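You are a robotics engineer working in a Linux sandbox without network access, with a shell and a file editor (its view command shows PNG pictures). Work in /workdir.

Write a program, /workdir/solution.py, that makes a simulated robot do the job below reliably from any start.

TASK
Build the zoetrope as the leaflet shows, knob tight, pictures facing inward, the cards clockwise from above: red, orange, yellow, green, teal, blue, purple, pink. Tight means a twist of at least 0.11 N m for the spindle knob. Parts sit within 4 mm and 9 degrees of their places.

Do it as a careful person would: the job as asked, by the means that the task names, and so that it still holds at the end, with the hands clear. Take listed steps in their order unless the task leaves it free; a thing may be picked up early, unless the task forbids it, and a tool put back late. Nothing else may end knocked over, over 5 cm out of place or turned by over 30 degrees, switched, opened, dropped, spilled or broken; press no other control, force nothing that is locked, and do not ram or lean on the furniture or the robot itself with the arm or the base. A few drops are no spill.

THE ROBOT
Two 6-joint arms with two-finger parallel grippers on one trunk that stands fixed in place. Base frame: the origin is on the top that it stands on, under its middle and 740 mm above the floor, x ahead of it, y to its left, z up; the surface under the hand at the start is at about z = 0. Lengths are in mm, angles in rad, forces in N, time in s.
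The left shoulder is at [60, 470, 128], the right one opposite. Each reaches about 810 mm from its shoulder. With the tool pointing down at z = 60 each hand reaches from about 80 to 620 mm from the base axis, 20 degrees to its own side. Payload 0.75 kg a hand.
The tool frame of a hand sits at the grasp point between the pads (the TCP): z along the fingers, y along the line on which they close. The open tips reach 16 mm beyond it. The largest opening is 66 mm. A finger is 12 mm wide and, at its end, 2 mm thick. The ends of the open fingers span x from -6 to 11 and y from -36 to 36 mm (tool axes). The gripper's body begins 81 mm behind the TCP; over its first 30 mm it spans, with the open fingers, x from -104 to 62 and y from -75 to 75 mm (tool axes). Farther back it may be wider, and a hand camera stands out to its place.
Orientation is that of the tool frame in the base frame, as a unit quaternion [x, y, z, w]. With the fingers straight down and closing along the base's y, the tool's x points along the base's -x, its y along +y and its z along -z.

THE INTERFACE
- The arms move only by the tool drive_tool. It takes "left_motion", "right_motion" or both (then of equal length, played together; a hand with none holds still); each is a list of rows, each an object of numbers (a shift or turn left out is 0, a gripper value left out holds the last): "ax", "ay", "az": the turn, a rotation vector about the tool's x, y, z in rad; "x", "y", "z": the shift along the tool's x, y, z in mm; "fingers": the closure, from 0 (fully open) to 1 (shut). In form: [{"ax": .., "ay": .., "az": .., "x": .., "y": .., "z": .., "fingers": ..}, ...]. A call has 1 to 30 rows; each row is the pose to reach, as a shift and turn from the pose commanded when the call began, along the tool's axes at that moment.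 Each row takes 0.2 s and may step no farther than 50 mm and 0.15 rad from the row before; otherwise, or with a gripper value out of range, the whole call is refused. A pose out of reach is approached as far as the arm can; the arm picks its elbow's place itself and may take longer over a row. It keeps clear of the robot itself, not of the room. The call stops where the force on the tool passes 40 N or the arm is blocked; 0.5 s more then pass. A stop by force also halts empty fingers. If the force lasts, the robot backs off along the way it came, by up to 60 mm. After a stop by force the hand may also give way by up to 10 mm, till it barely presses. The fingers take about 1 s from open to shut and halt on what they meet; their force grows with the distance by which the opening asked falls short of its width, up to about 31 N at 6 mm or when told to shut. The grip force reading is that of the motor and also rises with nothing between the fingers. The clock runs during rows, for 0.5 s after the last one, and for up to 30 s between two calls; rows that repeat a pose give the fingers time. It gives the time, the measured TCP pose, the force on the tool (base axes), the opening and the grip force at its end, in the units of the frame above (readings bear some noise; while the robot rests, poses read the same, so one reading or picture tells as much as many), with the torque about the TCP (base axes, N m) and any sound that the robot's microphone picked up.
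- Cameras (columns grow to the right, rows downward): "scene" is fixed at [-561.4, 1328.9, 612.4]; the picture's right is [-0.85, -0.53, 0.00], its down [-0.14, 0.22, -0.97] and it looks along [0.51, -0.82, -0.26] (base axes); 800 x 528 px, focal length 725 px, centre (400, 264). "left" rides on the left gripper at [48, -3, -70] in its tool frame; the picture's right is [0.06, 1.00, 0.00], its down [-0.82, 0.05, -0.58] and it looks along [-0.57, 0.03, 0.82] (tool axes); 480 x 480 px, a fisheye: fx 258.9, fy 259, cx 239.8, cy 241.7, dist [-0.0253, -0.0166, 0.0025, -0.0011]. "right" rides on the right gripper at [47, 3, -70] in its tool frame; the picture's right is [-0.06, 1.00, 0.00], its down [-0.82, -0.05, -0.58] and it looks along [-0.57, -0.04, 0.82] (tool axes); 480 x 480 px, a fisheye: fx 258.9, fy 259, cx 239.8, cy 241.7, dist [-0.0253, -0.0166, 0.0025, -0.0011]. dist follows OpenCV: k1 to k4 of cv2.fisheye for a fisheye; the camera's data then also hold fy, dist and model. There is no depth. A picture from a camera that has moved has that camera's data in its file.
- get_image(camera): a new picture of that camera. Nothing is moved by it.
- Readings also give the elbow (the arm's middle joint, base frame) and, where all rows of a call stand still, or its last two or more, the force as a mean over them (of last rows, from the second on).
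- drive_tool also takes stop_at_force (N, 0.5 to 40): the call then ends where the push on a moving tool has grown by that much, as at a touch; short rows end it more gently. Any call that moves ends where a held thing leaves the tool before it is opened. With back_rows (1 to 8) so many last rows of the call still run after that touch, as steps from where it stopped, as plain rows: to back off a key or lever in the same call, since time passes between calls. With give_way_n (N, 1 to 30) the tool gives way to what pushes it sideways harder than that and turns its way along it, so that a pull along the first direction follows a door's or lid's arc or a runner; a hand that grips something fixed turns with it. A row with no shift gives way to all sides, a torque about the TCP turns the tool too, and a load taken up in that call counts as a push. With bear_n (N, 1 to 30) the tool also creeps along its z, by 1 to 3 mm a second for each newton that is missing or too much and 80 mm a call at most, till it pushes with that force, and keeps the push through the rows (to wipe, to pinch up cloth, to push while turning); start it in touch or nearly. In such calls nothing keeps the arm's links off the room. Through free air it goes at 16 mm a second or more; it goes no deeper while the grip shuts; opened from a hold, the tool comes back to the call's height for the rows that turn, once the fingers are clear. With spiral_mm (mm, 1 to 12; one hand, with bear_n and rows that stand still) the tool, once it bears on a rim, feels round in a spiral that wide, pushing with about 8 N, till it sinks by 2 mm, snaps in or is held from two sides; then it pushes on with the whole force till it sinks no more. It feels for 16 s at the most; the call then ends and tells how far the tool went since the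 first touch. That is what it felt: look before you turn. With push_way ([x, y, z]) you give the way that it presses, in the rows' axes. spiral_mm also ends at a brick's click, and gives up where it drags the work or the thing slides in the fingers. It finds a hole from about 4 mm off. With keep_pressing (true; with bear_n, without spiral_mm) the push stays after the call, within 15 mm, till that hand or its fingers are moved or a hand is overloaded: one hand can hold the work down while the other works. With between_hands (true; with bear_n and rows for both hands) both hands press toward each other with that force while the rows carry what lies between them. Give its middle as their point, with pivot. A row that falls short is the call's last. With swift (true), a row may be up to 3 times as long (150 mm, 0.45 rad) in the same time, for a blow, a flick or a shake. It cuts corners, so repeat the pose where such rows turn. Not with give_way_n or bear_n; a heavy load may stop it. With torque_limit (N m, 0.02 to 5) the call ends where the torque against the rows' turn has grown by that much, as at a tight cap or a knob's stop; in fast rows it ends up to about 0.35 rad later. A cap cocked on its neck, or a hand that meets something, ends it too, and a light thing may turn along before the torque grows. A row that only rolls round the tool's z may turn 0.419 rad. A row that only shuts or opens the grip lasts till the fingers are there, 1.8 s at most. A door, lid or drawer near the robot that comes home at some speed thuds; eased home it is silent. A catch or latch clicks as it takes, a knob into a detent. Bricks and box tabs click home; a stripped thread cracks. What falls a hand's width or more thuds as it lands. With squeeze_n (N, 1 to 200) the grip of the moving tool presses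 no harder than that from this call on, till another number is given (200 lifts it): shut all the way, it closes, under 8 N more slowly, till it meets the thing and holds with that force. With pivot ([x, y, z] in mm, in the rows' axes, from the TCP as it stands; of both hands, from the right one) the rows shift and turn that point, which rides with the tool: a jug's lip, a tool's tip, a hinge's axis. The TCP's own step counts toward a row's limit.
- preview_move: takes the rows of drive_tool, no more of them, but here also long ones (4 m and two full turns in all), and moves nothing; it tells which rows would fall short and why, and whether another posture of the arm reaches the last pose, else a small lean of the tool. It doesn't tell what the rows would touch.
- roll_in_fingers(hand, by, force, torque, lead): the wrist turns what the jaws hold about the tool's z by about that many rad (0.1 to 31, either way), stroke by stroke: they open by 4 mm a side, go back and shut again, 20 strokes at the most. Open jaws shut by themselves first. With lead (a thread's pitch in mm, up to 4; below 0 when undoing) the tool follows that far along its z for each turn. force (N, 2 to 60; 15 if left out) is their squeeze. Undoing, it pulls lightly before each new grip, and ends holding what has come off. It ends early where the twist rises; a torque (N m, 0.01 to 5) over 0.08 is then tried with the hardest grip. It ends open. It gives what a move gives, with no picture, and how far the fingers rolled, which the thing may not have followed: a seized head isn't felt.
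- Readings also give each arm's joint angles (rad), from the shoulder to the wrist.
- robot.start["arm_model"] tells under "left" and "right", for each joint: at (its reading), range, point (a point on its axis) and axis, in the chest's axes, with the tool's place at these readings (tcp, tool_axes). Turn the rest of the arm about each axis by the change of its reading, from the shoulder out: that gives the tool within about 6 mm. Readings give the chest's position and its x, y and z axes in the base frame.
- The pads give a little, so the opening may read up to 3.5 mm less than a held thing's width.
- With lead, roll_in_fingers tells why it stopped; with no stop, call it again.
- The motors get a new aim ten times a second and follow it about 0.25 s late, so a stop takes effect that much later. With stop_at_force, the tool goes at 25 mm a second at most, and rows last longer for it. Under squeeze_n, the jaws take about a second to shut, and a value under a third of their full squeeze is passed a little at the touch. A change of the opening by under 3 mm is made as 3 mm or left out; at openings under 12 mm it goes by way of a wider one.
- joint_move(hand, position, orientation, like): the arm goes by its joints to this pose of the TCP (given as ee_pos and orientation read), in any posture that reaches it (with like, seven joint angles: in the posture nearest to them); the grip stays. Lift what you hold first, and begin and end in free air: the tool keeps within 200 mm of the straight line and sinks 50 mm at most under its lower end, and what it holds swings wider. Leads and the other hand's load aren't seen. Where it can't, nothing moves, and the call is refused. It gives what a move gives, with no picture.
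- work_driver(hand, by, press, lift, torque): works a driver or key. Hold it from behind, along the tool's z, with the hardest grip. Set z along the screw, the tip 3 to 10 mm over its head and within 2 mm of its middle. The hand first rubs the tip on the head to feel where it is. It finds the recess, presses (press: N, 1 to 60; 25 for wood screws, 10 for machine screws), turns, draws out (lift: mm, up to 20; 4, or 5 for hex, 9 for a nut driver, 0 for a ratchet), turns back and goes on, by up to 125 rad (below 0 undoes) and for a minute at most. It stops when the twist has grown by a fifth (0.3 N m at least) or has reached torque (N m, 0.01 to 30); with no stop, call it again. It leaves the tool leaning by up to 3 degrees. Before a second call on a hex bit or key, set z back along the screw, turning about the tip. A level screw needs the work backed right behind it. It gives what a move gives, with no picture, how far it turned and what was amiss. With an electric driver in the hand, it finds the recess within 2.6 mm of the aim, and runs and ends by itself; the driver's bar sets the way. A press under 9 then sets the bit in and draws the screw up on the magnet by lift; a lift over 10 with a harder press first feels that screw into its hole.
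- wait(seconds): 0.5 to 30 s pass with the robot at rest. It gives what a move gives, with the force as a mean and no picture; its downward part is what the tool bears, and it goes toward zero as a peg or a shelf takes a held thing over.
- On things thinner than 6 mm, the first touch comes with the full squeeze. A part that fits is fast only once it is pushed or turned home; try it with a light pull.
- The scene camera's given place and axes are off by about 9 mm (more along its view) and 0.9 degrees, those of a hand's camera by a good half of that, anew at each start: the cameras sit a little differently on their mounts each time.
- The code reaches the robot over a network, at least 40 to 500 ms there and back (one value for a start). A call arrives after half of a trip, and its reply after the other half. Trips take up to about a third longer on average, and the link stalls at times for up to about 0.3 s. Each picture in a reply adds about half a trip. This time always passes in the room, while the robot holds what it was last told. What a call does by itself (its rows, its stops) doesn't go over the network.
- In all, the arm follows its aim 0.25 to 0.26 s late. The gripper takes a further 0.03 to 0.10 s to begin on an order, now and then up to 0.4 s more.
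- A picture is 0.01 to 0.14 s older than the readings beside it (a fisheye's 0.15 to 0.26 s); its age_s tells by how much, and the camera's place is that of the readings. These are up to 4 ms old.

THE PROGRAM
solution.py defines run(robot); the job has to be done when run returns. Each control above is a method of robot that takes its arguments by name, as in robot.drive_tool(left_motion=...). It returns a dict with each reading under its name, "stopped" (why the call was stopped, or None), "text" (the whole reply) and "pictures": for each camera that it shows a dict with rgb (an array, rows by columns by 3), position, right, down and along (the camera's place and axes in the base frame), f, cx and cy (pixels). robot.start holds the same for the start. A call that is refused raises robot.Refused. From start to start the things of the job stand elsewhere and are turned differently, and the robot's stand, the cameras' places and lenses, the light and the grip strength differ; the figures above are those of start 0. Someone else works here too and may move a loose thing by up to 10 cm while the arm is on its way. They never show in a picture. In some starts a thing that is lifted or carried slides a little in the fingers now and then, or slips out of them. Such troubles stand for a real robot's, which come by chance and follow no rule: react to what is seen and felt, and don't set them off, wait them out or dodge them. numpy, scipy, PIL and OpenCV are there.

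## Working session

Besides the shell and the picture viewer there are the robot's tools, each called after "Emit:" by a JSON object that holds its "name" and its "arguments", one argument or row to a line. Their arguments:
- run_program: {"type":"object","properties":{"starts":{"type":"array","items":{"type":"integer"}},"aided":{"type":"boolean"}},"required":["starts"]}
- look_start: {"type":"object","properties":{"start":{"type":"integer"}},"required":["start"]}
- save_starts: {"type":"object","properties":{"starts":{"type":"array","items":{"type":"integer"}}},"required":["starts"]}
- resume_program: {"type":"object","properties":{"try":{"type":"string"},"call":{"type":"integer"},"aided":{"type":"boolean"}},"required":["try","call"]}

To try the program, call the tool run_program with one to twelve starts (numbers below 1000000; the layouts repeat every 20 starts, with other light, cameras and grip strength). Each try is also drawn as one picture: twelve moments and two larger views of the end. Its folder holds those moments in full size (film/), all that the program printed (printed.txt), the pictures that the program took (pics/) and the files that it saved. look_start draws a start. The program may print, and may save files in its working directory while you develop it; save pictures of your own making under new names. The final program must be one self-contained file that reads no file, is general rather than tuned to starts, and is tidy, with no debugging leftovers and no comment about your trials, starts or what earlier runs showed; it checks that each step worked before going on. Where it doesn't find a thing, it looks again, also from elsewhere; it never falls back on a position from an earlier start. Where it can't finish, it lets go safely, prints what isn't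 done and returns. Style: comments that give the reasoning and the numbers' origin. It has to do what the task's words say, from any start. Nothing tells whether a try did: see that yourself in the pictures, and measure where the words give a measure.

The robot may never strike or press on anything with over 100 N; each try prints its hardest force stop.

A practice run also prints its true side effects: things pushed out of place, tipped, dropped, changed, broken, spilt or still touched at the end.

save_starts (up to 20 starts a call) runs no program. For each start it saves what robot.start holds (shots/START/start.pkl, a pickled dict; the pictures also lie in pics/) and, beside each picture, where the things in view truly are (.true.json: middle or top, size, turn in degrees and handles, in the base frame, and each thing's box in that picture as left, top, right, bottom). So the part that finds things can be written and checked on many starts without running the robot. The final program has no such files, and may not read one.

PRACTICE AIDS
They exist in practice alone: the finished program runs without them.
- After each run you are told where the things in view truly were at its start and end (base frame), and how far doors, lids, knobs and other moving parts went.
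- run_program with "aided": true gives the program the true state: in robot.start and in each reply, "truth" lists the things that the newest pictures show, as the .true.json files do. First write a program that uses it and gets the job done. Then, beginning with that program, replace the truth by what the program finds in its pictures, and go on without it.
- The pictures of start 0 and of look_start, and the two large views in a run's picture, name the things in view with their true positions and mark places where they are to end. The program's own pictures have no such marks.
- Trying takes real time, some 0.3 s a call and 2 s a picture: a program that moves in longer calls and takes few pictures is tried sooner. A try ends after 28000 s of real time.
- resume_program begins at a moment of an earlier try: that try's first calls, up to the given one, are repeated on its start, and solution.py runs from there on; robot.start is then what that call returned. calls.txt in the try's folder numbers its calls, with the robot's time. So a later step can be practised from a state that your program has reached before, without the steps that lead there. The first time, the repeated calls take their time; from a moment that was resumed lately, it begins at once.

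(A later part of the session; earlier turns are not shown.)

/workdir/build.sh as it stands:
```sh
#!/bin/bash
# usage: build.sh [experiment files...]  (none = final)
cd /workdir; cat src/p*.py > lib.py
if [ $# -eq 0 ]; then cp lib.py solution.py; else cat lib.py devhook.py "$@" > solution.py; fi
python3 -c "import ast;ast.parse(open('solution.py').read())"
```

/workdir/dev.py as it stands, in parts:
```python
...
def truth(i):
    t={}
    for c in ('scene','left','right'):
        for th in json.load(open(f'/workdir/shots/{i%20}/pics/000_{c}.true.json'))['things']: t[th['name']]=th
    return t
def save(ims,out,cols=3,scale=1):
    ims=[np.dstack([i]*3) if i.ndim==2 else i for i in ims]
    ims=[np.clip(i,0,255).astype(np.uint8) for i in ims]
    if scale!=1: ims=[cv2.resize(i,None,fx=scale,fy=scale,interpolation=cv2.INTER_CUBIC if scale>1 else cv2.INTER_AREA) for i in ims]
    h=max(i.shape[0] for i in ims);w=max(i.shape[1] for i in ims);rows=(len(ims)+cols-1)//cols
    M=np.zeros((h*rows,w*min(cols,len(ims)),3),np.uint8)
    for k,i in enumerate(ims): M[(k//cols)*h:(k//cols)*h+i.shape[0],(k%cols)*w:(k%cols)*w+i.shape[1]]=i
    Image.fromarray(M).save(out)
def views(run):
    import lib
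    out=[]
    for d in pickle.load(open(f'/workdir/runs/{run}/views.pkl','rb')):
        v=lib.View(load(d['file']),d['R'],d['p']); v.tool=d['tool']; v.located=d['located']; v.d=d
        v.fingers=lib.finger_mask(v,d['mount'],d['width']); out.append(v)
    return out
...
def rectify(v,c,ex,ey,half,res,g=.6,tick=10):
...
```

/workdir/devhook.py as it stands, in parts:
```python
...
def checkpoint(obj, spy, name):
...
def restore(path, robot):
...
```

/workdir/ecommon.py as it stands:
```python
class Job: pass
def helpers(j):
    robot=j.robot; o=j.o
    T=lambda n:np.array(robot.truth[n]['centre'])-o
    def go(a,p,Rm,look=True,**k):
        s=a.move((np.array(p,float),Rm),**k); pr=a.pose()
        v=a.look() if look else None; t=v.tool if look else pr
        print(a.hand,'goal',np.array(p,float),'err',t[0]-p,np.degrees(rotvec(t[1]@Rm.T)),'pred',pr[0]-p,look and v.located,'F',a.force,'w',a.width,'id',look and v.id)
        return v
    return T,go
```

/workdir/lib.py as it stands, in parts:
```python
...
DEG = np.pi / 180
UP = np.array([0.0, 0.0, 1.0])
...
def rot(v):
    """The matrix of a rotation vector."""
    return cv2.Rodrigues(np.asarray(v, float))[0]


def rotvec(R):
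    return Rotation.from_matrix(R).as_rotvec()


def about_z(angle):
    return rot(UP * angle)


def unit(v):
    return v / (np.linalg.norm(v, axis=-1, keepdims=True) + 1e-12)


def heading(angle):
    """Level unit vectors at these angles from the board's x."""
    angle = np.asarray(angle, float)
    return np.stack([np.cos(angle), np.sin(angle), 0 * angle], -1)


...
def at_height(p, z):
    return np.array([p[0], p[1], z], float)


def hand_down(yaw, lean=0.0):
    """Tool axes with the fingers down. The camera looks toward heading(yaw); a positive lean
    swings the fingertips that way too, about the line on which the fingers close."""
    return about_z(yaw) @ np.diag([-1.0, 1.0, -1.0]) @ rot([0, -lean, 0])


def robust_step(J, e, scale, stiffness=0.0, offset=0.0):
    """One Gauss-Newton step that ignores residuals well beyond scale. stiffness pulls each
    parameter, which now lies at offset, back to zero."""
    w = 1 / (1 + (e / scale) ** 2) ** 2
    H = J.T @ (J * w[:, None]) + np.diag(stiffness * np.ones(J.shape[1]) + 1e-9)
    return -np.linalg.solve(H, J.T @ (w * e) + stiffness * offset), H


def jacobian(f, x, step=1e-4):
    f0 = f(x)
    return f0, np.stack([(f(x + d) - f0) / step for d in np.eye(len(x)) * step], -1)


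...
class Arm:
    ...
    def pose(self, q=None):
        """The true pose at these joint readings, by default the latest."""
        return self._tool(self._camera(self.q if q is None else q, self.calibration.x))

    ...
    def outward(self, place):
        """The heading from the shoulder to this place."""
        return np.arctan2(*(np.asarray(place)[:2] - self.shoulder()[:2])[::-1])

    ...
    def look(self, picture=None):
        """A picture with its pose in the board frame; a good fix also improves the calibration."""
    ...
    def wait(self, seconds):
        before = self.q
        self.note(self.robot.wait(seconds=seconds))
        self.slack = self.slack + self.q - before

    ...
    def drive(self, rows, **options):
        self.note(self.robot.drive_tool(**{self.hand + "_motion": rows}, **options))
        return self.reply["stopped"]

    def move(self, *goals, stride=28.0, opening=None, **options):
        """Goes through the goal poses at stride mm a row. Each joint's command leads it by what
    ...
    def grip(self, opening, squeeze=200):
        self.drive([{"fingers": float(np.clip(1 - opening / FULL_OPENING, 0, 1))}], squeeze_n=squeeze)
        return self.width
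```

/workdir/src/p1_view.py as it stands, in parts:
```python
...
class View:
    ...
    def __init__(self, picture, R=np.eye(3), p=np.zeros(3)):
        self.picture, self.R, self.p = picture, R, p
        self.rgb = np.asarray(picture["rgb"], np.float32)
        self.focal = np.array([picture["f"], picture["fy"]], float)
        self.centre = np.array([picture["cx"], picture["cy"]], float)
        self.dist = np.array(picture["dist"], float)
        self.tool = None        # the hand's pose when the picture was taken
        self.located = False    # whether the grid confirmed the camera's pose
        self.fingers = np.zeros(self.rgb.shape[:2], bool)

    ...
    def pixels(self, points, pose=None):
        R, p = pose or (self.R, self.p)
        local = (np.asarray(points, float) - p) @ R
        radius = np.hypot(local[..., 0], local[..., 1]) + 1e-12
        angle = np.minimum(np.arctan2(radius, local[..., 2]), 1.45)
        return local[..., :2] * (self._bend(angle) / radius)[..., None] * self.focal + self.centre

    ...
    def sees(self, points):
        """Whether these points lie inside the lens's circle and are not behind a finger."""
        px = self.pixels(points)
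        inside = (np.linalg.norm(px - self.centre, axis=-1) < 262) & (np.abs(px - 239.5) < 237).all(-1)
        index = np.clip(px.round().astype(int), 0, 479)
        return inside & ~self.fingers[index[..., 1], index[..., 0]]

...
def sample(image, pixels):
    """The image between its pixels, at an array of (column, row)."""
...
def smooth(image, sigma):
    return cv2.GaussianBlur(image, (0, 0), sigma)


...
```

```bash
cd /workdir; cat runs/009_start11/printed.txt | cut -c1-250 | head -60
```

```text
right goal [10.  0. 96.] err [-0.3  0.1  0.8] [ 0.4 -0.2  0.1] pred [-0.4  0.2  0.7] True F [1.1 0.4 1.8] w 40.3 id 1
right goal [10.  0. 91.] err [-0.6 -0.9 -0.2] [-0.1 -0.  -0.2] pred [-0.3 -0.5  1.2] True F [1.  0.6 1.2] w 40.3 id 2
start q6 -2.621 lag 1.0 pose [ 9.6 -0.6 90.7] tq [-20.   0.   0.] w 25.8 11.6 [358.0, -49.0, 80.0] [73.0, 87.0] -166.0 tt -30.0 [41.0, 71.0] -90.0 0
t q6 -2.128 lag 8.0 pose [ 9.4 -0.6 90.2] tq [60. 40. 30.] w 25.8 12.3 [358.0, -49.0, 80.0] [73.0, 87.0] 166.0 tt -30.0 [41.0, 71.0] -90.0 0
t q6 -1.632 lag 12.0 pose [ 9.3 -0.3 90.6] tq [50. 70. 10.] w 25.8 12.4 [358.0, -49.0, 79.0] [72.0, 87.0] 137.0 tt -30.0 [41.0, 71.0] -90.0 0
t q6 -1.127 lag 7.0 pose [ 9.3  0.3 90.2] tq [ 10. -10.   0.] w 25.8 12.3 [358.0, -49.0, 79.0] [72.0, 86.0] 108.0 tt -30.0 [41.0, 71.0] -90.0 0
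t q6 -0.632 lag 12.0 pose [ 9.2  0.6 90.2] tq [20. 10. 60.] w 25.8 11.4 [357.0, -49.0, 79.0] [72.0, 86.0] 80.0 tt -30.0 [41.0, 71.0] -90.0 0
t q6 -0.129 lag 9.0 pose [ 9.3  0.9 90.2] tq [ 50.  50. -10.] w 25.8 12.0 [357.0, -50.0, 79.0] [72.0, 86.0] 51.0 tt -30.0 [41.0, 71.0] -90.0 0
t q6 0.375 lag 5.0 pose [10.   0.7 90.2] tq [50. 10. 10.] w 25.8 12.3 [357.0, -49.0, 79.0] [72.0, 86.0] 22.0 tt -30.0 [41.0, 71.0] -90.0 0
t q6 0.864 lag 16.0 pose [10.2  0.7 90.2] tq [50. 80. 60.] w 25.8 12.0 [357.0, -49.0, 79.0] [72.0, 86.0] -6.0 tt -30.0 [41.0, 71.0] -90.0 0
t q6 1.365 lag 15.0 pose [ 9.8  0.8 89.6] tq [70. 70. 80.] w 26.1 12.6 [358.0, -49.0, 79.0] [72.0, 86.0] -21.0 tt -31.0 [41.0, 71.0] -91.0 0
t q6 1.869 lag 11.0 pose [ 6.3  4.8 90.2] tq [80. 40. 20.] w 24.6 11.6 [358.0, -50.0, 80.0] [72.0, 87.0] -21.0 tt -30.0 [40.0, 73.0] -90.0 1
t q6 2.368 lag 12.0 pose [ 8.4  4.8 91.1] tq [ 50.  90. 100.] w 21.5 9.7 [357.0, -55.0, 83.0] [74.0, 91.0] -20.0 tt -30.0 [36.0, 83.0] -90.0 5
t q6 -2.129 lag 9.0 pose [ 7.1  0.  87.7] tq [ 10. -10.  20.] w 25.8 10.6 [358.0, -49.0, 79.0] [72.0, 86.0] -24.0 tt -35.0 [41.0, 71.0] -91.0 0
t q6 -1.627 lag 7.0 pose [ 3.9  2.4 86.9] tq [120.  40.  80.] w 25.8 10.0 [358.0, -50.0, 80.0] [72.0, 87.0] -24.0 tt -35.0 [40.0, 72.0] -90.0 1
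t q6 -1.136 lag 16.0 pose [ 2.4  7.6 88.6] tq [120. 130. 140.] w 24.4 12.0 [357.0, -53.0, 81.0] [73.0, 89.0] -23.0 tt -35.0 [39.0, 76.0] -90.0 2
t q6 -0.981 lag 11.0 pose [ 3.2  7.7 91.1] tq [110.  60.  40.] w 22.6 10.9 [357.0, -55.0, 82.0] [74.0, 90.0] -23.0 tt -36.0 [37.0, 81.0] -90.0 4
t q6 -0.471 lag 1.0 pose [ 7.1  6.7 94.9] tq [70. 40. 50.] w 0.0 19.5 [354.0, -65.0, 85.0] [75.0, 94.0] -23.0 tt -53.0 [32.0, 92.0] -90.0 9
    [224 drive_tool 288s] stopped in row 1 (right hand): the held thing left the tool; the commanded pose is now the measured one stopped in row 1 (right hand): the held thing left the tool; the commanded pose is now the measured one
t q6 -0.452 lag 482.0 pose [ 6.8  6.9 94.9] tq [-20. -10.  50.] w 0.0 19.4 [354.0, -66.0, 85.0] [75.0, 95.0] -23.0 tt -53.0 [33.0, 91.0] -90.0 9
t q6 0.042 lag 488.0 pose [11.5  7.6 96.9] tq [70. 90. 20.] w 0.0 19.1 [353.0, -66.0, 86.0] [76.0, 95.0] -23.0 tt -53.0 [32.0, 94.0] -90.0 9
t q6 0.546 lag 484.0 pose [12.3  7.1 98.1] tq [70. 60. 10.] w 0.0 19.7 [349.0, -64.0, 87.0] [78.0, 97.0] -24.0 tt -53.0 [36.0, 94.0] -90.0 9
t q6 1.045 lag 485.0 pose [11.7  7.6 98.1] tq [-20. -10.  10.] w 0.0 19.6 [343.0, -60.0, 88.0] [78.0, 98.0] -24.0 tt -53.0 [35.0, 95.0] -90.0 10
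t q6 1.548 lag 482.0 pose [10.6  6.3 96.8] tq [  0. -20. -50.] w 0.0 19.3 [346.0, -56.0, 84.0] [75.0, 93.0] -24.0 tt -53.0 [34.0, 89.0] -90.0 7
t q6 2.039 lag 491.0 pose [12.3  5.5 96.9] tq [ 40. -20.  50.] w 0.0 19.9 [346.0, -56.0, 84.0] [75.0, 93.0] -24.0 tt -53.0 [34.0, 89.0] -90.0 7
t q6 -2.450 lag 480.0 pose [ 8.1  5.4 97.3] tq [-20.  10.  20.] w 0.6 0.1 [343.0, -64.0, 79.0] [72.0, 86.0] -24.0 tt -53.0 [41.0, 71.0] -90.0 0
t q6 -1.955 lag 485.0 pose [ 7.4  5.1 96.3] tq [ 0. 20.  0.] w 0.6 0.1 [343.0, -64.0, 79.0] [72.0, 86.0] -24.0 tt -53.0 [41.0, 71.0] -90.0 0
t q6 -1.457 lag 487.0 pose [ 7.4  5.6 96.9] tq [ 0. 20.  0.] w 0.6 0.1 [343.0, -64.0, 79.0] [72.0, 86.0] -24.0 tt -53.0 [41.0, 71.0] -90.0 0
t q6 -0.953 lag 483.0 pose [ 7.2  5.8 96.3] tq [10. 10. 10.] w 0.6 0.0 [343.0, -64.0, 79.0] [72.0, 86.0] -24.0 tt -53.0 [41.0, 71.0] -90.0 0
t q6 -0.456 lag 486.0 pose [ 6.3  6.2 96.3] tq [-10.  30.   0.] w 0.6 0.1 [343.0, -64.0, 79.0] [72.0, 86.0] -24.0 tt -53.0 [41.0, 71.0] -90.0 0
t q6 0.045 lag 485.0 pose [ 6.6  6.8 96.3] tq [10. 50.  0.] w 0.6 0.0 [343.0, -64.0, 79.0] [72.0, 86.0] -24.0 tt -53.0 [41.0, 71.0] -90.0 0
t q6 0.545 lag 485.0 pose [ 7.2  6.8 95.8] tq [  0. -50.  20.] w 0.6 0.0 [343.0, -64.0, 79.0] [72.0, 86.0] -24.0 tt -53.0 [41.0, 71.0] -90.0 0
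t q6 1.045 lag 485.0 pose [ 7.8  7.2 96.4] tq [-10.  40.  20.] w 0.6 0.2 [343.0, -64.0, 79.0] [72.0, 86.0] -24.0 tt -53.0 [41.0, 71.0] -90.0 0
t q6 1.548 lag 482.0 pose [ 8.   7.1 96.4] tq [10. 20. 20.] w 0.6 0.0 [343.0, -64.0, 79.0] [72.0, 86.0] -24.0 tt -53.0 [41.0, 71.0] -90.0 0
t q6 2.042 lag 488.0 pose [ 8.2  6.9 96.4] tq [-10.  10.   0.] w 0.6 0.1 [343.0, -64.0, 79.0] [72.0, 86.0] -24.0 tt -53.0 [41.0, 71.0] -90.0 0
t q6 -2.452 lag 482.0 pose [ 8.5  4.9 95.2] tq [0. 0. 0.] w 0.0 0.0 [339.0, -69.0, 79.0] [72.0, 86.0] -23.0 tt -53.0 [41.0, 71.0] -90.0 0
t q6 -1.955 lag 485.0 pose [ 8.4  5.3 95.8] tq [ 0. 10. 10.] w 0.0 0.2 [339.0, -69.0, 79.0] [72.0, 86.0] -23.0 tt -53.0 [41.0, 71.0] -90.0 0
t q6 -1.454 lag 484.0 pose [ 8.2  5.5 95.8] tq [-20.   0. -10.] w 0.0 0.0 [339.0, -69.0, 79.0] [72.0, 86.0] -23.0 tt -53.0 [41.0, 71.0] -90.0 0
t q6 -0.953 lag 483.0 pose [ 8.   5.7 95.8] tq [30. 10.  0.] w 0.0 0.1 [339.0, -69.0, 79.0] [72.0, 86.0] -23.0 tt -53.0 [41.0, 71.0] -90.0 0
t q6 -0.452 lag 482.0 pose [ 7.5  6.3 94.7] tq [40. 40. 10.] w 0.0 0.0 [339.0, -69.0, 79.0] [72.0, 86.0] -23.0 tt -53.0 [41.0, 71.0] -90.0 0
t q6 0.044 lag 486.0 pose [ 7.4  6.5 96.2] tq [-30.  20. -10.] w 0.0 0.0 [339.0, -69.0, 79.0] [72.0, 86.0] -23.0 tt -53.0 [41.0, 71.0] -90.0 0
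t q6 0.545 lag 485.0 pose [ 7.6  6.7 96.2] tq [10.  0.  0.] w 0.0 0.0 [339.0, -69.0, 79.0] [72.0, 86.0] -23.0 tt -53.0 [41.0, 71.0] -90.0 0
t q6 1.045 lag 485.0 pose [ 8.1  7.  95.9] tq [-20.   0. -10.] w 0.0 0.0 [339.0, -69.0, 79.0] [72.0, 86.0] -23.0 tt -53.0 [41.0, 71.0] -90.0 0
t q6 1.546 lag 484.0 pose [ 8.6  7.3 96. ] tq [ 30.  20. -10.] w 0.0 0.0 [339.0, -69.0, 79.0] [72.0, 86.0] -23.0 tt -53.0 [41.0, 71.0] -90.0 0
t q6 2.046 lag 484.0 pose [ 8.8  7.  95.9] tq [0. 0. 0.] w 0.0 0.0 [339.0, -69.0, 79.0] [72.0, 86.0] -23.0 tt -53.0 [41.0, 71.0] -90.0 0
CHECKPOINT j call 310 t 400.7
hard q6 -2.386 lag 486.0 pose [21.   4.8 95.4] tq [ 0. 10. 10.] w 0.0 19.8 [339.0, -69.0, 79.0] [72.0, 86.0] -24.0 tt -53.0 [41.0, 71.0] -90.0 0
hard q6 -2.285 lag 485.0 pose [20.7  4.8 95.4] tq [  0.  30. -10.] w 0.0 20.0 [339.0, -69.0, 79.0] [72.0, 86.0] -24.0 tt -53.0 [41.0, 71.0] -90.0 0
hard q6 -2.185 lag 485.0 pose [20.3  4.8 94.8] tq [-20. -20.  10.] w 0.0 19.7 [339.0, -69.0, 79.0] [72.0, 86.0] -24.0 tt -53.0 [41.0, 71.0] -90.0 0
hard q6 -2.082 lag 482.0 pose [19.9  4.9 94.8] tq [ 0.  0. 30.] w 0.0 19.6 [339.0, -69.0, 79.0] [72.0, 86.0] -24.0 tt -53.0 [41.0, 71.0] -90.0 0
hard q6 -1.990 lag 490.0 pose [19.7  5.  95.3] tq [-30.  30.  40.] w 0.0 19.7 [339.0, -69.0, 79.0] [72.0, 86.0] -24.0 tt -53.0 [41.0, 71.0] -90.0 0
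hard q6 -1.888 lag 488.0 pose [19.3  5.1 94.7] tq [10. 10. 40.] w 0.0 20.0 [339.0, -69.0, 79.0] [72.0, 86.0] -24.0 tt -53.0 [41.0, 71.0] -90.0 0
hard q6 -1.784 lag 484.0 pose [18.7  4.9 94.1] tq [ 0. 20. 10.] w 0.0 20.1 [339.0, -69.0, 79.0] [72.0, 86.0] -24.0 tt -53.0 [41.0, 71.0] -90.0 0
hard q6 -1.686 lag 486.0 pose [18.4  5.1 94.1] tq [  0. -10.  10.] w 0.0 19.0 [339.0, -69.0, 79.0] [72.0, 86.0] -24.0 tt -53.0 [41.0, 71.0] -90.0 0
hard q6 -1.587 lag 487.0 pose [18.2  5.3 94.1] tq [ 20.  10. -20.] w 0.0 19.7 [339.0, -69.0, 79.0] [72.0, 86.0] -24.0 tt -53.0 [41.0, 71.0] -90.0 0
hard q6 -1.487 lag 487.0 pose [17.9  5.5 94.1] tq [-10.   0.  20.] w 0.0 19.4 [339.0, -69.0, 79.0] [72.0, 86.0] -24.0 tt -53.0 [41.0, 71.0] -90.0 0
hard q6 -1.384 lag 484.0 pose [17.7  5.8 94.1] tq [20. 10.  0.] w 0.0 19.5 [339.0, -69.0, 79.0] [72.0, 86.0] -24.0 tt -53.0 [41.0, 71.0] -90.0 0
hard q6 -1.283 lag 483.0 pose [17.6  6.3 94.2] tq [-10.   0.  20.] w 0.0 19.4 [339.0, -69.0, 79.0] [72.0, 86.0] -24.0 tt -53.0 [41.0, 71.0] -90.0 0
hard q6 -1.185 lag 485.0 pose [17.5  6.6 94.2] tq [30. 10.  0.] w 0.0 19.4 [339.0, -69.0, 79.0] [72.0, 86.0] -24.0 tt -53.0 [41.0, 71.0] -90.0 0
hard q6 -1.084 lag 484.0 pose [17.2  6.7 94.2] tq [20. 20. 20.] w 0.0 19.7 [339.0, -69.0, 79.0] [72.0, 86.0] -24.0 tt -53.0 [41.0, 71.0] -90.0 0
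```

```bash
cd /workdir
cat > e4.py <<'E'
def run(robot):
    j=restore('/workdir/runs/008_start11/ck_h6.pkl',robot); robot=j.robot; L,R=j.left,j.right
    T,go=helpers(j)
    S=dict(cmd=-2.6)
    def st(tag,n=3):
        k=robot.truth['spindle knob']; tq=[R.reply['right_torque'][2]]
        for i in range(n): R.wait(0.5); tq.append(R.reply['right_torque'][2])
        print(tag,'q6 %.3f lag %.1f'%(R.q[5],1e3*(S['cmd']-R.q[5])),'pose',R.pose()[0],'tq',np.array(tq)*1000,'w',R.width,R.reply['right_finger_force'],k['centre'],k['yaw'],'tt',robot.truth['slotted turntable']['yaw'],robot.truth['slotted turntable']['foot_top_z'],robot.truth['spindle stand']['yaw'],robot.truth['spindle stand']['tilt'])
    def turn(a,step=0.35,**o):
        n=int(np.ceil(abs(a)/step)); S['cmd']+=a; return R.drive([{'az':a*(i+1)/n} for i in range(n)],**o)
    def place(q6):
        R.grip(40)
        s=T('spindle stand')
        yaw=R.outward(s)-q6
        R.move((at_height(s,104),R.pose()[1]),stride=8); R.move((at_height(s,104),hand_down(yaw))); v=R.look()
        go(R,at_height(s,96),hand_down(yaw),stride=3); go(R,at_height(s,90),hand_down(yaw),stride=3)
        S['cmd']=R.q[5]
    place(-2.6); R.grip(0,200); st('start')
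    for i in range(2):
        s=turn(2.5,0.1,torque_limit=0.06); st('t',0)
        if s: break
    checkpoint(j,robot,'j')
    for rep in range(3):
        place(0); R.grip(0,200); st('grip')
        for i in range(8): turn(0.02 if i<6 else 0.04,0.02); st('hard')
    R.grip(40); st('open'); s=T('spindle stand')
    go(R,at_height(s,130),R.pose()[1]); go(R,at_height(s,170)+[-20,-30,0],hand_down(55*DEG))
    checkpoint(j,robot,'k')
E
./build.sh ecommon.py e4.py
```

```text
(no output)
```

Emit:
{"name": "resume_program", "arguments": {
  "try": "008_start11",
  "call": 161,
  "aided": true
}}

```text
start 11: the program ran to its end; ended at 388 s after 168 calls; force stops 0; side effects: none; picture: runs/010_start11/film.png
truly, at the start (base frame, mm): bearing collar middle [225.0, -174.0, 15.0], turned 48.0 degrees; slotted turntable middle [309.0, 198.0, 22.0], turned -5.0 degrees; red picture card middle [433.0, 161.0, 49.0], turned -90.0 degrees; orange picture card middle [348.0, -199.0, 49.0], turned -90.0 degrees; yellow picture card middle [433.0, -184.0, 49.0], turned -90.0 degrees; green picture card middle [433.0, 91.0, 49.0], turned -90.0 degrees; teal picture card middle [348.0, -284.0, 49.0], turned -90.0 degrees; blue picture card middle [433.0, -324.0, 49.0], turned -90.0 degrees; purple picture card middle [433.0, 231.0, 49.0], turned -90.0 degrees; pink picture card middle [433.0, -254.0, 49.0], turned -90.0 degrees; spindle knob middle [311.0, -176.0, 14.0], turned -86.0 degrees; spindle stand middle [358.0, -49.0, 45.0], turned -90.0 degrees; zoetrope kit board middle [348.0, -49.0, 13.0], turned -90.0 degrees; zoetrope leaflet middle [634.0, -21.0, 133.0], turned -92.0 degrees
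truly, at the end (base frame, mm): slotted turntable middle [358.0, -49.0, 56.0], turned -32.0 degrees; red picture card middle [433.0, 161.0, 49.0], turned -90.0 degrees; orange picture card middle [348.0, -199.0, 49.0], turned -90.0 degrees; yellow picture card middle [433.0, -184.0, 49.0], turned -90.0 degrees; green picture card middle [433.0, 91.0, 49.0], turned -90.0 degrees; teal picture card middle [348.0, -284.0, 49.0], turned -90.0 degrees; blue picture card middle [433.0, -324.0, 49.0], turned -90.0 degrees; purple picture card middle [433.0, 231.0, 49.0], turned -90.0 degrees; pink picture card middle [433.0, -254.0, 49.0], turned -90.0 degrees; spindle knob middle [358.0, -49.0, 79.0], turned -31.0 degrees; spindle stand middle [358.0, -49.0, 45.0], turned -91.0 degrees; zoetrope kit board middle [348.0, -49.0, 13.0], turned -90.0 degrees; zoetrope leaflet middle [634.0, -21.0, 133.0], turned -92.0 degrees
49.0, 79.0] -26.0 tt -31.0 [41.0, 71.0] -91.0 0
hard q6 0.061 lag 16.0 pose [ 9.1 -0.9 87. ] tq [230. 200. 190. 170.] w 25.2 25.2 [358.0, -49.0, 79.0] -26.0 tt -31.0 [40.0, 72.0] -91.0 0
hard q6 0.075 lag 22.0 pose [ 8.9 -0.7 87. ] tq [200. 190. 210. 160.] w 25.2 25.6 [358.0, -49.0, 79.0] -26.0 tt -31.0 [41.0, 71.0] -91.0 0
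hard q6 0.113 lag 24.0 pose [ 9.2 -1.  86.4] tq [250. 180. 240. 180.] w 25.2 25.1 [358.0, -49.0, 79.0] -28.0 tt -32.0 [40.0, 71.0] -91.0 0
hard q6 0.155 lag 22.0 pose [ 9.1 -1.2 87.6] tq [240. 200. 210. 200.] w 25.2 24.8 [358.0, -49.0, 79.0] -29.0 tt -32.0 [40.0, 71.0] -91.0 0
right goal [10.  0. 96.] err [0.7 2.1 1.2] [ 0.3 -0.2  0.2] pred [0.8 2.1 1.6] True F [0.7 1.  1.4] w 40.3 id 10
right goal [10.  0. 90.] err [-0.2 -0.4 -1.1] [-0.2 -0.1 -0.3] pred [ 0.  -0.3 -0.6] True F [1.  2.2 0.7] w 40.3 id 11
grip q6 -0.014 lag -2.0 pose [ 9.1 -0.8 87.6] tq [-30. -10. -20. -10.] w 25.5 25.0 [358.0, -49.0, 79.0] -29.0 tt -32.0 [41.0, 71.0] -91.0 0
hard q6 -0.003 lag 7.0 pose [ 9.2 -0.7 88.2] tq [130.  50.  50.  30.] w 25.5 25.3 [358.0, -49.0, 79.0] -29.0 tt -32.0 [41.0, 71.0] -91.0 0
hard q6 0.014 lag 10.0 pose [ 9.2 -0.7 88.2] tq [ 60. 110.  40.  60.] w 25.5 25.0 [358.0, -49.0, 79.0] -29.0 tt -32.0 [41.0, 71.0] -91.0 0
hard q6 0.030 lag 14.0 pose [ 9.  -1.  87.2] tq [120. 110.  70.  90.] w 25.5 25.6 [358.0, -49.0, 79.0] -29.0 tt -32.0 [41.0, 71.0] -91.0 0
hard q6 0.047 lag 17.0 pose [ 8.9 -1.1 87.5] tq [110.  90. 110.  90.] w 25.2 25.3 [358.0, -49.0, 79.0] -29.0 tt -32.0 [41.0, 71.0] -91.0 0
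hard q6 0.075 lag 9.0 pose [ 8.8 -1.  87.6] tq [100.  90.  80.  70.] w 25.2 25.0 [358.0, -49.0, 79.0] -29.0 tt -32.0 [41.0, 71.0] -91.0 0
hard q6 0.084 lag 20.0 pose [ 9.1 -0.6 88.2] tq [160. 170. 160. 140.] w 25.2 24.9 [358.0, -49.0, 79.0] -29.0 tt -32.0 [41.0, 71.0] -91.0 0
hard q6 0.117 lag 27.0 pose [ 9.1 -0.6 88.2] tq [190. 150. 190. 210.] w 25.2 25.0 [358.0, -49.0, 79.0] -30.0 tt -32.0 [41.0, 71.0] -91.0 0
hard q6 0.157 lag 27.0 pose [ 8.9 -0.8 87.2] tq [220. 190. 220. 210.] w 25.2 24.9 [358.0, -49.0, 79.0] -31.0 tt -32.0 [41.0, 71.0] -91.0 0
open q6 0.180 lag 4.0 pose [ 9.  -0.8 87.2] tq [30.  0. 10. 10.] w 40.3 0.0 [358.0, -49.0, 79.0] -31.0 tt -32.0 [41.0, 71.0] -91.0 0
right goal [ 10.   0. 130.] err [-0.1  1.2 -2.5] [ 0.   0.1 -0.4] pred [-0.   1.3 -4. ] True F [-0.2  0.  -1.9] w 40.3 id 12
right goal [-10. -30. 170.] err [-0.9 -0.4  3.7] [ 0.2 -0.  -0.4] pred [-1.6  0.9  3.7] True F [ 2.4  3.5 -0.3] w 40.3 id 13
CHECKPOINT k call 329 t 387.6
```

```bash
cd /workdir; cat runs/010_start11/printed.txt | cut -c1-200 | head -30
```

```text
right goal [10.  0. 96.] err [-1.  -0.1  1.4] [ 0.4 -0.  -0.1] pred [-1.  -0.2  1.7] True F [ 0.7 -0.1  1.9] w 40.3 id 1
right goal [10.  0. 90.] err [ 0.2 -0.  -1.2] [ 0.  -0.1  0.2] pred [ 0.2  0.1 -0.5] True F [0.4 0.6 1.3] w 40.3 id 2
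start q6 -2.627 lag 0.0 pose [10.1  0.  87.4] tq [ 10.   0.  20. -10.] w 25.5 25.4 [358.0, -49.0, 80.0] -166.0 tt -30.0 [41.0, 71.0] -90.0 0
t q6 -0.141 lag 14.0 pose [ 9.3 -0.4 87.4] tq [10.] w 25.5 24.5 [358.0, -49.0, 79.0] 51.0 tt -30.0 [41.0, 71.0] -90.0 0
    [178 drive_tool 235s] stopped in row 13 (right hand): the torque grew by the amount asked; the commanded pose is now the measured one stopped in row 13 (right hand): the torque grew by the amount 
t q6 1.025 lag 1348.0 pose [ 9.3  0.8 87.4] tq [-100.] w 25.5 24.5 [358.0, -49.0, 79.0] -16.0 tt -29.0 [41.0, 71.0] -89.0 0
CHECKPOINT j call 178 t 234.8
right goal [10.  0. 96.] err [-1.9  1.2 -0.2] [0.1 0.1 0.3] pred [-1.6  1.   0.1] True F [-2.1 -3.4 -0.7] w 40.3 id 4
right goal [10.  0. 90.] err [1.1 1.1 3.1] [ 0.3 -0.1  0.5] pred [1.2 1.  3.9] True F [0.2 1.3 1.1] w 40.3 id 5
grip q6 -0.028 lag -5.0 pose [10.4  0.7 92. ] tq [30. 10. 30. 20.] w 25.5 25.4 [358.0, -49.0, 79.0] -17.0 tt -29.0 [41.0, 71.0] -89.0 0
hard q6 -0.024 lag 11.0 pose [10.6  0.9 92.3] tq [100. 140. 120. 100.] w 25.5 25.1 [358.0, -49.0, 79.0] -17.0 tt -29.0 [41.0, 71.0] -90.0 0
hard q6 -0.007 lag 14.0 pose [10.5  0.8 91.3] tq [140. 130. 120. 110.] w 25.5 25.5 [358.0, -49.0, 79.0] -18.0 tt -30.0 [41.0, 71.0] -90.0 0
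hard q6 0.009 lag 18.0 pose [10.6  0.9 92.3] tq [170. 160. 150. 160.] w 25.5 25.2 [358.0, -49.0, 79.0] -19.0 tt -30.0 [41.0, 71.0] -90.0 0
hard q6 0.035 lag 12.0 pose [10.7  1.  92. ] tq [200. 140. 120. 160.] w 25.5 24.7 [358.0, -49.0, 79.0] -20.0 tt -30.0 [41.0, 71.0] -90.0 0
hard q6 0.047 lag 20.0 pose [10.7  1.  92. ] tq [180. 200. 170. 160.] w 25.5 25.2 [358.0, -49.0, 79.0] -21.0 tt -30.0 [41.0, 71.0] -91.0 0
hard q6 0.070 lag 17.0 pose [10.6  1.  91.5] tq [190. 210. 180. 160.] w 25.5 24.7 [358.0, -49.0, 79.0] -22.0 tt -31.0 [41.0, 71.0] -91.0 0
hard q6 0.106 lag 21.0 pose [10.7  1.  92.5] tq [190. 180. 250. 200.] w 25.5 24.9 [358.0, -49.0, 79.0] -24.0 tt -31.0 [41.0, 71.0] -91.0 0
hard q6 0.141 lag 26.0 pose [10.7  0.4 91.9] tq [230. 220. 250. 210.] w 25.5 25.7 [358.0, -49.0, 79.0] -26.0 tt -31.0 [41.0, 71.0] -91.0 0
right goal [10.  0. 96.] err [-1.3 -0.2 -1.3] [ 0.1 -0.1  0.6] pred [-1.   0.6  1.1] True F [0.1 0.9 1.5] w 40.6 id 7
right goal [10.  0. 90.] err [-1.6 -0.8 -3.6] [-0.4  0.3  0.1] pred [-1.5 -0.3 -2.2] True F [-1.6 -1.8 -0.5] w 40.6 id 8
grip q6 -0.023 lag 0.0 pose [ 8.9 -0.8 86.9] tq [40. 20.  0. 20.] w 25.2 25.0 [358.0, -49.0, 79.0] -26.0 tt -30.0 [41.0, 71.0] -91.0 0
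hard q6 -0.010 lag 7.0 pose [ 9.  -1.2 86.6] tq [100.  50.  80.  80.] w 25.2 25.2 [358.0, -49.0, 79.0] -26.0 tt -30.0 [41.0, 71.0] -91.0 0
hard q6 0.005 lag 12.0 pose [ 8.7 -1.1 87. ] tq [150. 120. 110. 110.] w 25.2 25.0 [358.0, -49.0, 79.0] -26.0 tt -30.0 [41.0, 71.0] -91.0 0
hard q6 0.024 lag 13.0 pose [ 9.2 -1.  87. ] tq [140. 140. 130. 140.] w 25.2 24.7 [358.0, -49.0, 79.0] -26.0 tt -31.0 [41.0, 71.0] -91.0 0
hard q6 0.038 lag 19.0 pose [ 9.3 -0.9 87.6] tq [190. 200. 170. 140.] w 25.2 24.5 [358.0, -49.0, 79.0] -26.0 tt -31.0 [41.0, 71.0] -91.0 0
hard q6 0.061 lag 16.0 pose [ 9.1 -0.9 87. ] tq [230. 200. 190. 170.] w 25.2 25.2 [358.0, -49.0, 79.0] -26.0 tt -31.0 [40.0, 72.0] -91.0 0
hard q6 0.075 lag 22.0 pose [ 8.9 -0.7 87. ] tq [200. 190. 210. 160.] w 25.2 25.6 [358.0, -49.0, 79.0] -26.0 tt -31.0 [41.0, 71.0] -91.0 0
hard q6 0.113 lag 24.0 pose [ 9.2 -1.  86.4] tq [250. 180. 240. 180.] w 25.2 25.1 [358.0, -49.0, 79.0] -28.0 tt -32.0 [40.0, 71.0] -91.0 0
hard q6 0.155 lag 22.0 pose [ 9.1 -1.2 87.6] tq [240. 200. 210. 200.] w 25.2 24.8 [358.0, -49.0, 79.0] -29.0 tt -32.0 [40.0, 71.0] -91.0 0
right goal [10.  0. 96.] err [0.7 2.1 1.2] [ 0.3 -0.2  0.2] pred [0.8 2.1 1.6] True F [0.7 1.  1.4] w 40.3 id 10
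```

```bash
cd /workdir
python3 -c "
from dev import *
V=views('010_start11'); W=views('006_start11')
ims=[]
for z in (47,49,51):
  for v in (V[12],V[13],W[31]): ims.append(rectify(v,[10,0,z],[1,0,0],[0,-1,0],(80,80),.32))
save(ims,'v/a.png',3)
"
```

```text
(no output)
```

View /workdir/v/a.png

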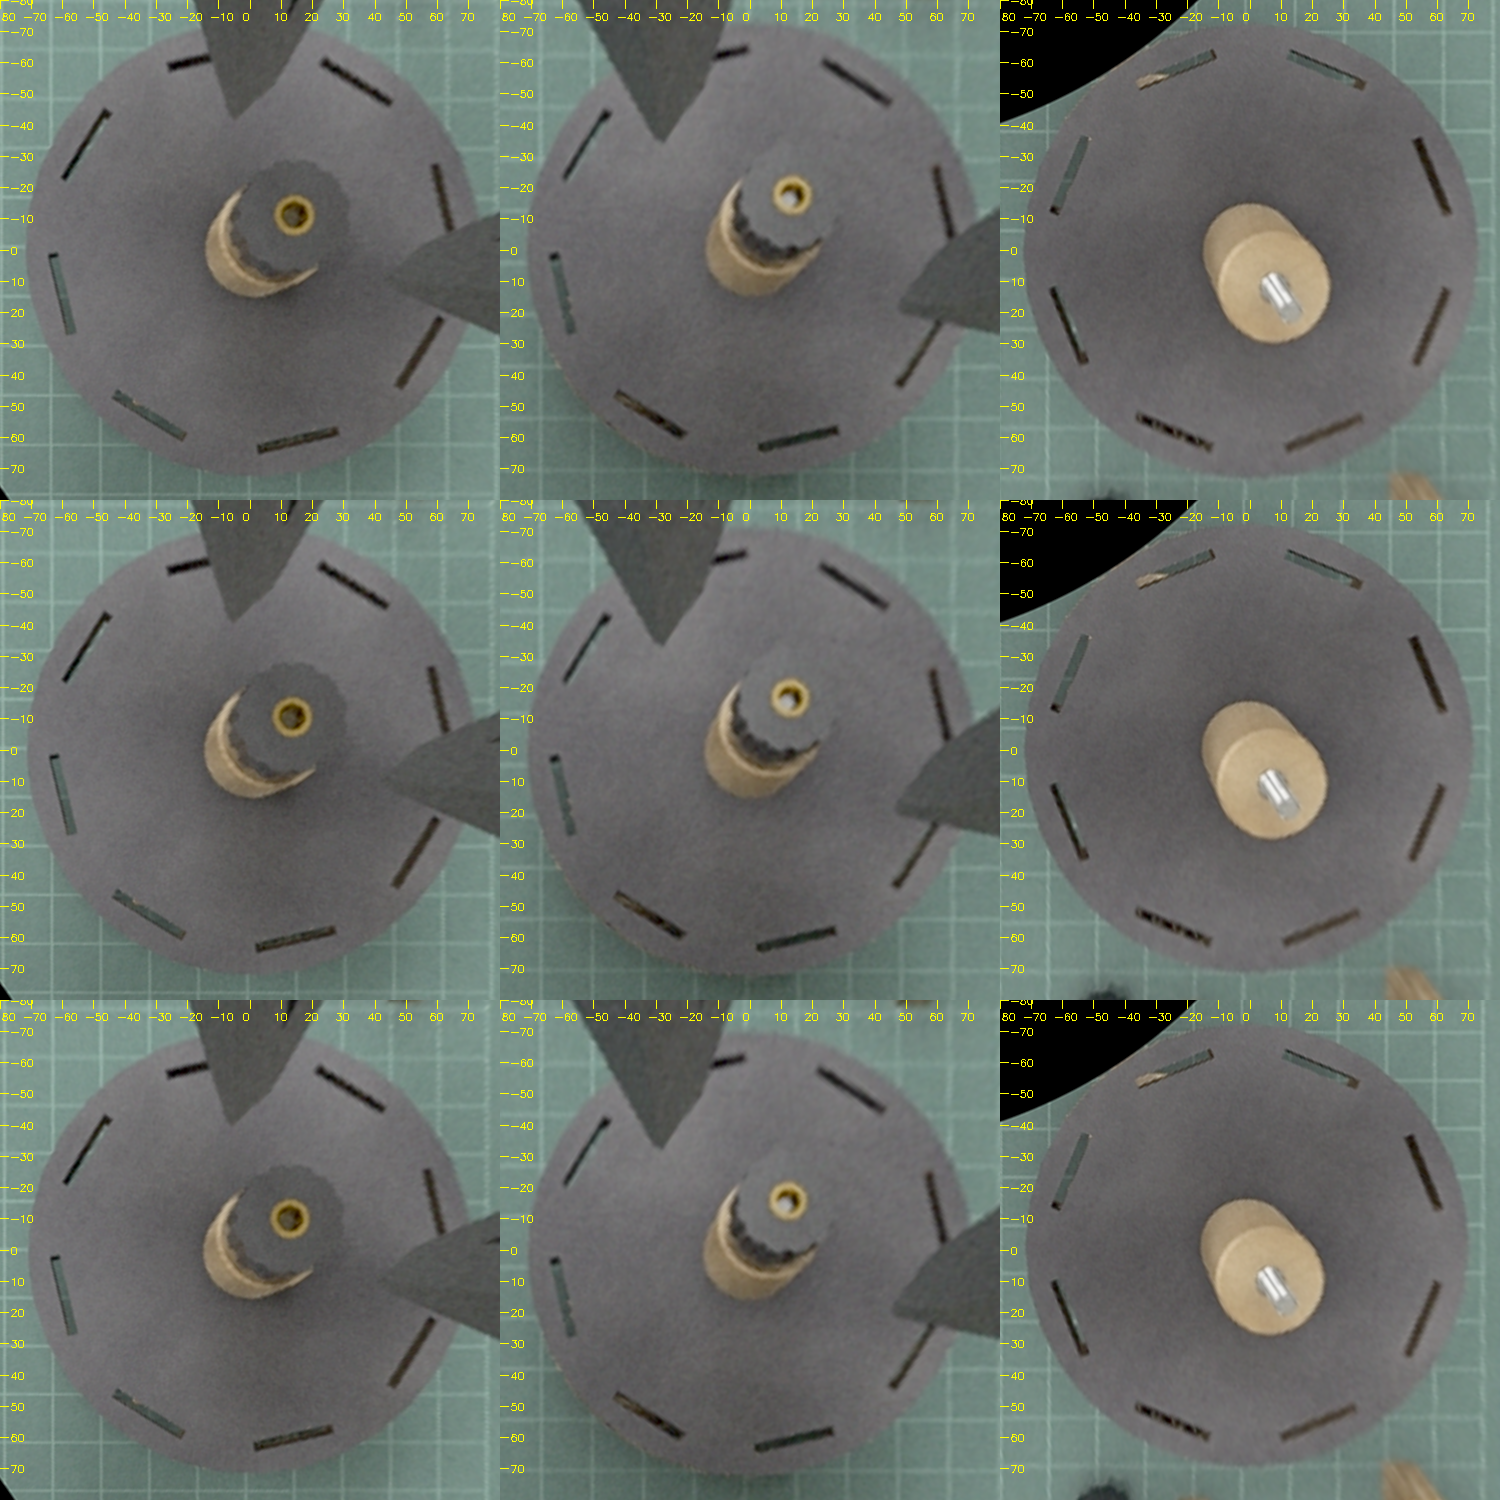

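```bash
cd /workdir; cat > src/p15_parts.py <<'E'


# ---------------------------------------------------------------------------------------------
# The parts in the pictures
# ---------------------------------------------------------------------------------------------
# A part's edges are an array of rows (point, tangent, outward) in its own frame; outward leads off
# the face that the edge bounds. Its pose is (place, axes).

def ring(radius, z, count=36, outward=1):
    out = heading(np.arange(count) * 2 * np.pi / count)
    return np.stack([radius * out + z * UP, np.cross(UP, out), outward * out], 1)


def line(a, b, outward, count):
    a, b = np.array(a, float), np.array(b, float)
    return np.array([[a + t * (b - a), unit(b - a), outward] for t in (np.arange(count) + 0.5) / count])


def placed(edges, pose):
    edges = edges @ pose[1].T
    edges[:, 0] += pose[0]
    return edges


def first_edges(view, edges, reach):
    """Scans each edge from its face outward, reach pixels to either side, for the first clear change
    of colour. Returns the pixels found, the directions scanned, and where there was any."""
    px = view.pixels(edges[:, 0])
    normal = unit(view.pixels(edges[:, 0] + 0.01 * edges[:, 1]) - px)[:, ::-1] * [-1, 1]
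    normal *= np.sign(((view.pixels(edges[:, 0] + 0.01 * edges[:, 2]) - px) * normal).sum(1))[:, None]
    t = np.arange(-reach - 1, reach + 1.01, 0.5)
    scan = px[:, None] + t[:, None] * normal[:, None]
    profile = sum(sample(view.soft, scan + k * normal[:, None, ::-1] * [-1, 1]) for k in (-1, 0, 1)) / 3
    change = np.linalg.norm(profile[:, 2:] - profile[:, :-2], axis=2)
    a, b, c = change[:, :-2], change[:, 1:-1], change[:, 2:]
    peak = (b >= a) & (b > c) & (b > np.maximum(0.35 * change.max(1, keepdims=True), 4))
    k, each = peak.argmax(1), np.arange(len(px))
    a, b, c = a[each, k], b[each, k], c[each, k]
    offset = t[k + 2] + 0.25 * (a - c) / np.minimum(a - 2 * b + c, -1e-6)
    return px + offset[:, None] * normal, normal, peak.any(1)


def fit_edges(views, model, spread, reaches=(6, 4, 3, 2)):
    """The parameters for which the edges model(x, view) lie on those of the pictures. They start at
    zero and may be off by spread. Also returns the share of the edges in view that was found."""
    x, stiffness = np.zeros(len(spread)), np.asarray(spread, float) ** -2
    for reach in reaches:
        seen, total = [], 0
        for view in views:
            edges = model(x, view)
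            px, normal, found = first_edges(view, edges, reach)
            shown = view.sees(edges[:, 0])
            seen.append((view, px, normal, found & shown))
            total += shown.sum()

        def residuals(y):    # in pixels, since neighbouring edge points err together
            return np.hstack([((v.pixels(model(y, v)[:, 0]) - px) * normal).sum(1)[ok] for v, px, normal, ok in seen])

        for _ in range(3):
            e, J = jacobian(residuals, x)
            x = x + robust_step(J, e, reach / 2, stiffness, x)[0]
    return x, (np.abs(e) < 1).sum() / max(total, 12)


def fit_part(views, edges, pose, shift, turn, reaches=(6, 4, 3, 2)):
    """Refines a part's pose, which may be off by shift along and by turn about each axis."""
    def moved(x):
        return pose[0] + x[:3], rot(x[3:]) @ pose[1]

    spread = np.maximum(np.r_[shift * np.ones(3), turn * np.ones(3)], 1e-5)
    x, share = fit_edges(views, lambda x, view: placed(edges, moved(x)), spread, reaches)
    return moved(x), share


def slot_edges(radius=62.0, half=13.0, gap=1.7, z=6.0):
    one = np.vstack([line([radius + s * gap, 1 - half, z], [radius + s * gap, half - 1, z], [-s, 0, 0], 5) for s in (1, -1)]
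                    + [line([radius - 0.8, s * half, z], [radius + 0.8, s * half, z], [0, -s, 0], 2) for s in (1, -1)])
    return np.vstack([one @ about_z(k * np.pi / 4).T for k in range(8)])
E
python3 - <<'E'
import re
s=open('/workdir/src/p1_view.py').read()
s=s.replace("""        self.focal = np""","""        self.soft = smooth(self.rgb, 0.7)
        self.focal = np""")
open('/workdir/src/p1_view.py','w').write(s)
E
mv src/p15_parts.py src/p2_parts.py; mv src/p2_arm.py src/p3_arm.py; ./build.sh ecommon.py e4.py
cat > t10.py <<'E'
from dev import *; from lib import *
np.set_printoptions(precision=2,suppress=True,linewidth=200)
V=views('010_start11'); W=views('006_start11'); W1=views('006_start1')
def m(z0,yaw,c):
    def model(x,v):
        e=np.vstack([ring(72+x[4],0,48),slot_edges(62+x[5],13+x[6],1.7+x[7],0)])
        return placed(e,(np.array([c[0]+x[0],c[1]+x[1],z0+x[2]]),about_z(yaw*DEG+x[3])))
    return model
for vs,z,yaw,c in (([V[12],V[13],V[11],V[10]],47,-32,(10,0)),([W[31],W[32]],47,-23,(10,0)),([W[20],W[21],W[22]],13,-5,(-39,247))):
    x,s=fit_edges(vs,m(z,yaw,c),[3,3,3,.05,2,2,1,1],(6,4,3,2,2)); print(x+[c[0],c[1],z,0,72,62,13,1.7],yaw+x[3]/DEG,s)
    for v in vs:
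        e=np.vstack([ring(72+x[4],0,48),slot_edges(62+x[5],13+x[6],1.7+x[7],0)])
        p,s=fit_part([v],e,(np.array([c[0],c[1],z+x[2]]),about_z(yaw*DEG)),[3,3,0],[0,0,.05]); print('   ',p[0],np.degrees(rotvec(p[1])),s)
        p,s=fit_part([v],e,(np.array([c[0],c[1],z+x[2]]),about_z(yaw*DEG)),3,.05); print('       6dof',p[0],np.degrees(rotvec(p[1])),s)
# hub
for vs,z,c in (([W[31],W[32]],71,(10,0)),([W[20],W[21],W[22]],37,(-39,247))):
    x,s=fit_edges(vs,lambda x,v:placed(np.vstack([ring(15+x[3],0),ring(4.3+x[4],0,16,-1)]),(np.array([c[0],c[1],z])+x[:3],np.eye(3))),[3,3,3,1,1]); print('hub',x+[c[0],c[1],z,15,4.3],s)
vs=[W[6],W[7],W[8]];c=(-123,-125);z=23
x,s=fit_edges(vs,lambda x,v:placed(np.vstack([ring(12+x[3],0),ring(4.3+x[4],0,16,-1)]),(np.array([c[0],c[1],z])+x[:3],np.eye(3))),[3,3,3,1,1]); print('collar',x+[c[0],c[1],z,12,4.3],s)
K=views('007_start11')
for vs,z,c in (([K[0],K[1],K[2]],21,(-37,-127)),([V[12],V[13],V[11],V[10]],86,(10,0))):
  x,s=fit_edges(vs,lambda x,v:placed(np.vstack([ring(4.8+x[3],0,24,-1),ring(3+x[4],0,16,-1)]),(np.array([c[0],c[1],z])+x[:3],np.eye(3))),[3,3,3,1,1],(3,2,2,2)); print('knob',x+[c[0],c[1],z,4.8,3],s)
E
python3 t10.py
```

```text
[10.36  0.07 48.72  0.   71.88 62.11 13.16  1.63] -31.816638882727172 0.9330783938814532
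    [10.37  0.06 48.72] [ -0.     0.   -31.81] 0.9280575539568345
       6dof [10.37  0.09 48.7 ] [ -0.12  -0.01 -31.82] 0.927536231884058
    [10.45 -0.05 48.72] [ -0.     0.   -31.76] 0.9328358208955224
       6dof [10.44 -0.09 48.94] [ -0.29   0.08 -31.78] 0.9328358208955224
    [10.36  0.1  48.72] [ -0.     0.   -31.83] 0.9435483870967742
       6dof [10.38  0.09 48.75] [ -0.05   0.1  -31.81] 0.9435483870967742
    [10.33  0.08 48.72] [ -0.     0.   -31.81] 0.9444444444444444
       6dof [10.35  0.09 48.76] [ -0.07   0.06 -31.81] 0.9365079365079365
[ 9.55  0.53 48.68  0.   71.88 62.13 13.19  1.61] -22.819699242640137 0.9235880398671097
    [ 9.55  0.52 48.68] [  0.    0.  -22.8] 0.9493670886075949
       6dof [ 9.55  0.53 48.82] [  0.15   0.17 -22.8 ] 0.9430379746835443
    [ 9.57  0.53 48.68] [ -0.    -0.   -22.84] 0.9020979020979021
       6dof [ 9.55  0.56 48.71] [ -0.13  -0.06 -22.85] 0.9020979020979021
[-39.07 247.04  14.88   0.    71.74  61.95  13.17   1.64] -4.834074346314602 0.9724770642201835
    [-39.05 247.02  14.88] [ 0.    0.   -4.84] 0.99375
       6dof [-39.03 247.02  14.91] [ 0.05  0.12 -4.85] 0.9875
    [-39.08 247.06  14.88] [-0.   -0.   -4.81] 0.971830985915493
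       6dof [-39.08 247.06  14.88] [-0.04 -0.01 -4.82] 0.9716312056737588
    [-39.08 247.04  14.88] [-0.   -0.   -4.86] 0.9552238805970149
       6dof [-39.08 247.04  14.88] [-0.02 -0.01 -4.86] 0.9552238805970149
hub [ 9.47  0.54 70.08 14.99  4.4 ] 0.8653846153846154
hub [-39.56 247.47  37.07  14.78   4.07] 0.8397435897435898
collar [-123.18 -125.14   23.4    12.      4.33] 0.8525641025641025
knob [ -37.   -127.06   21.19    4.59    3.09] 1.0
knob [10.14  0.07 86.13  4.6   3.14] 0.93125
```

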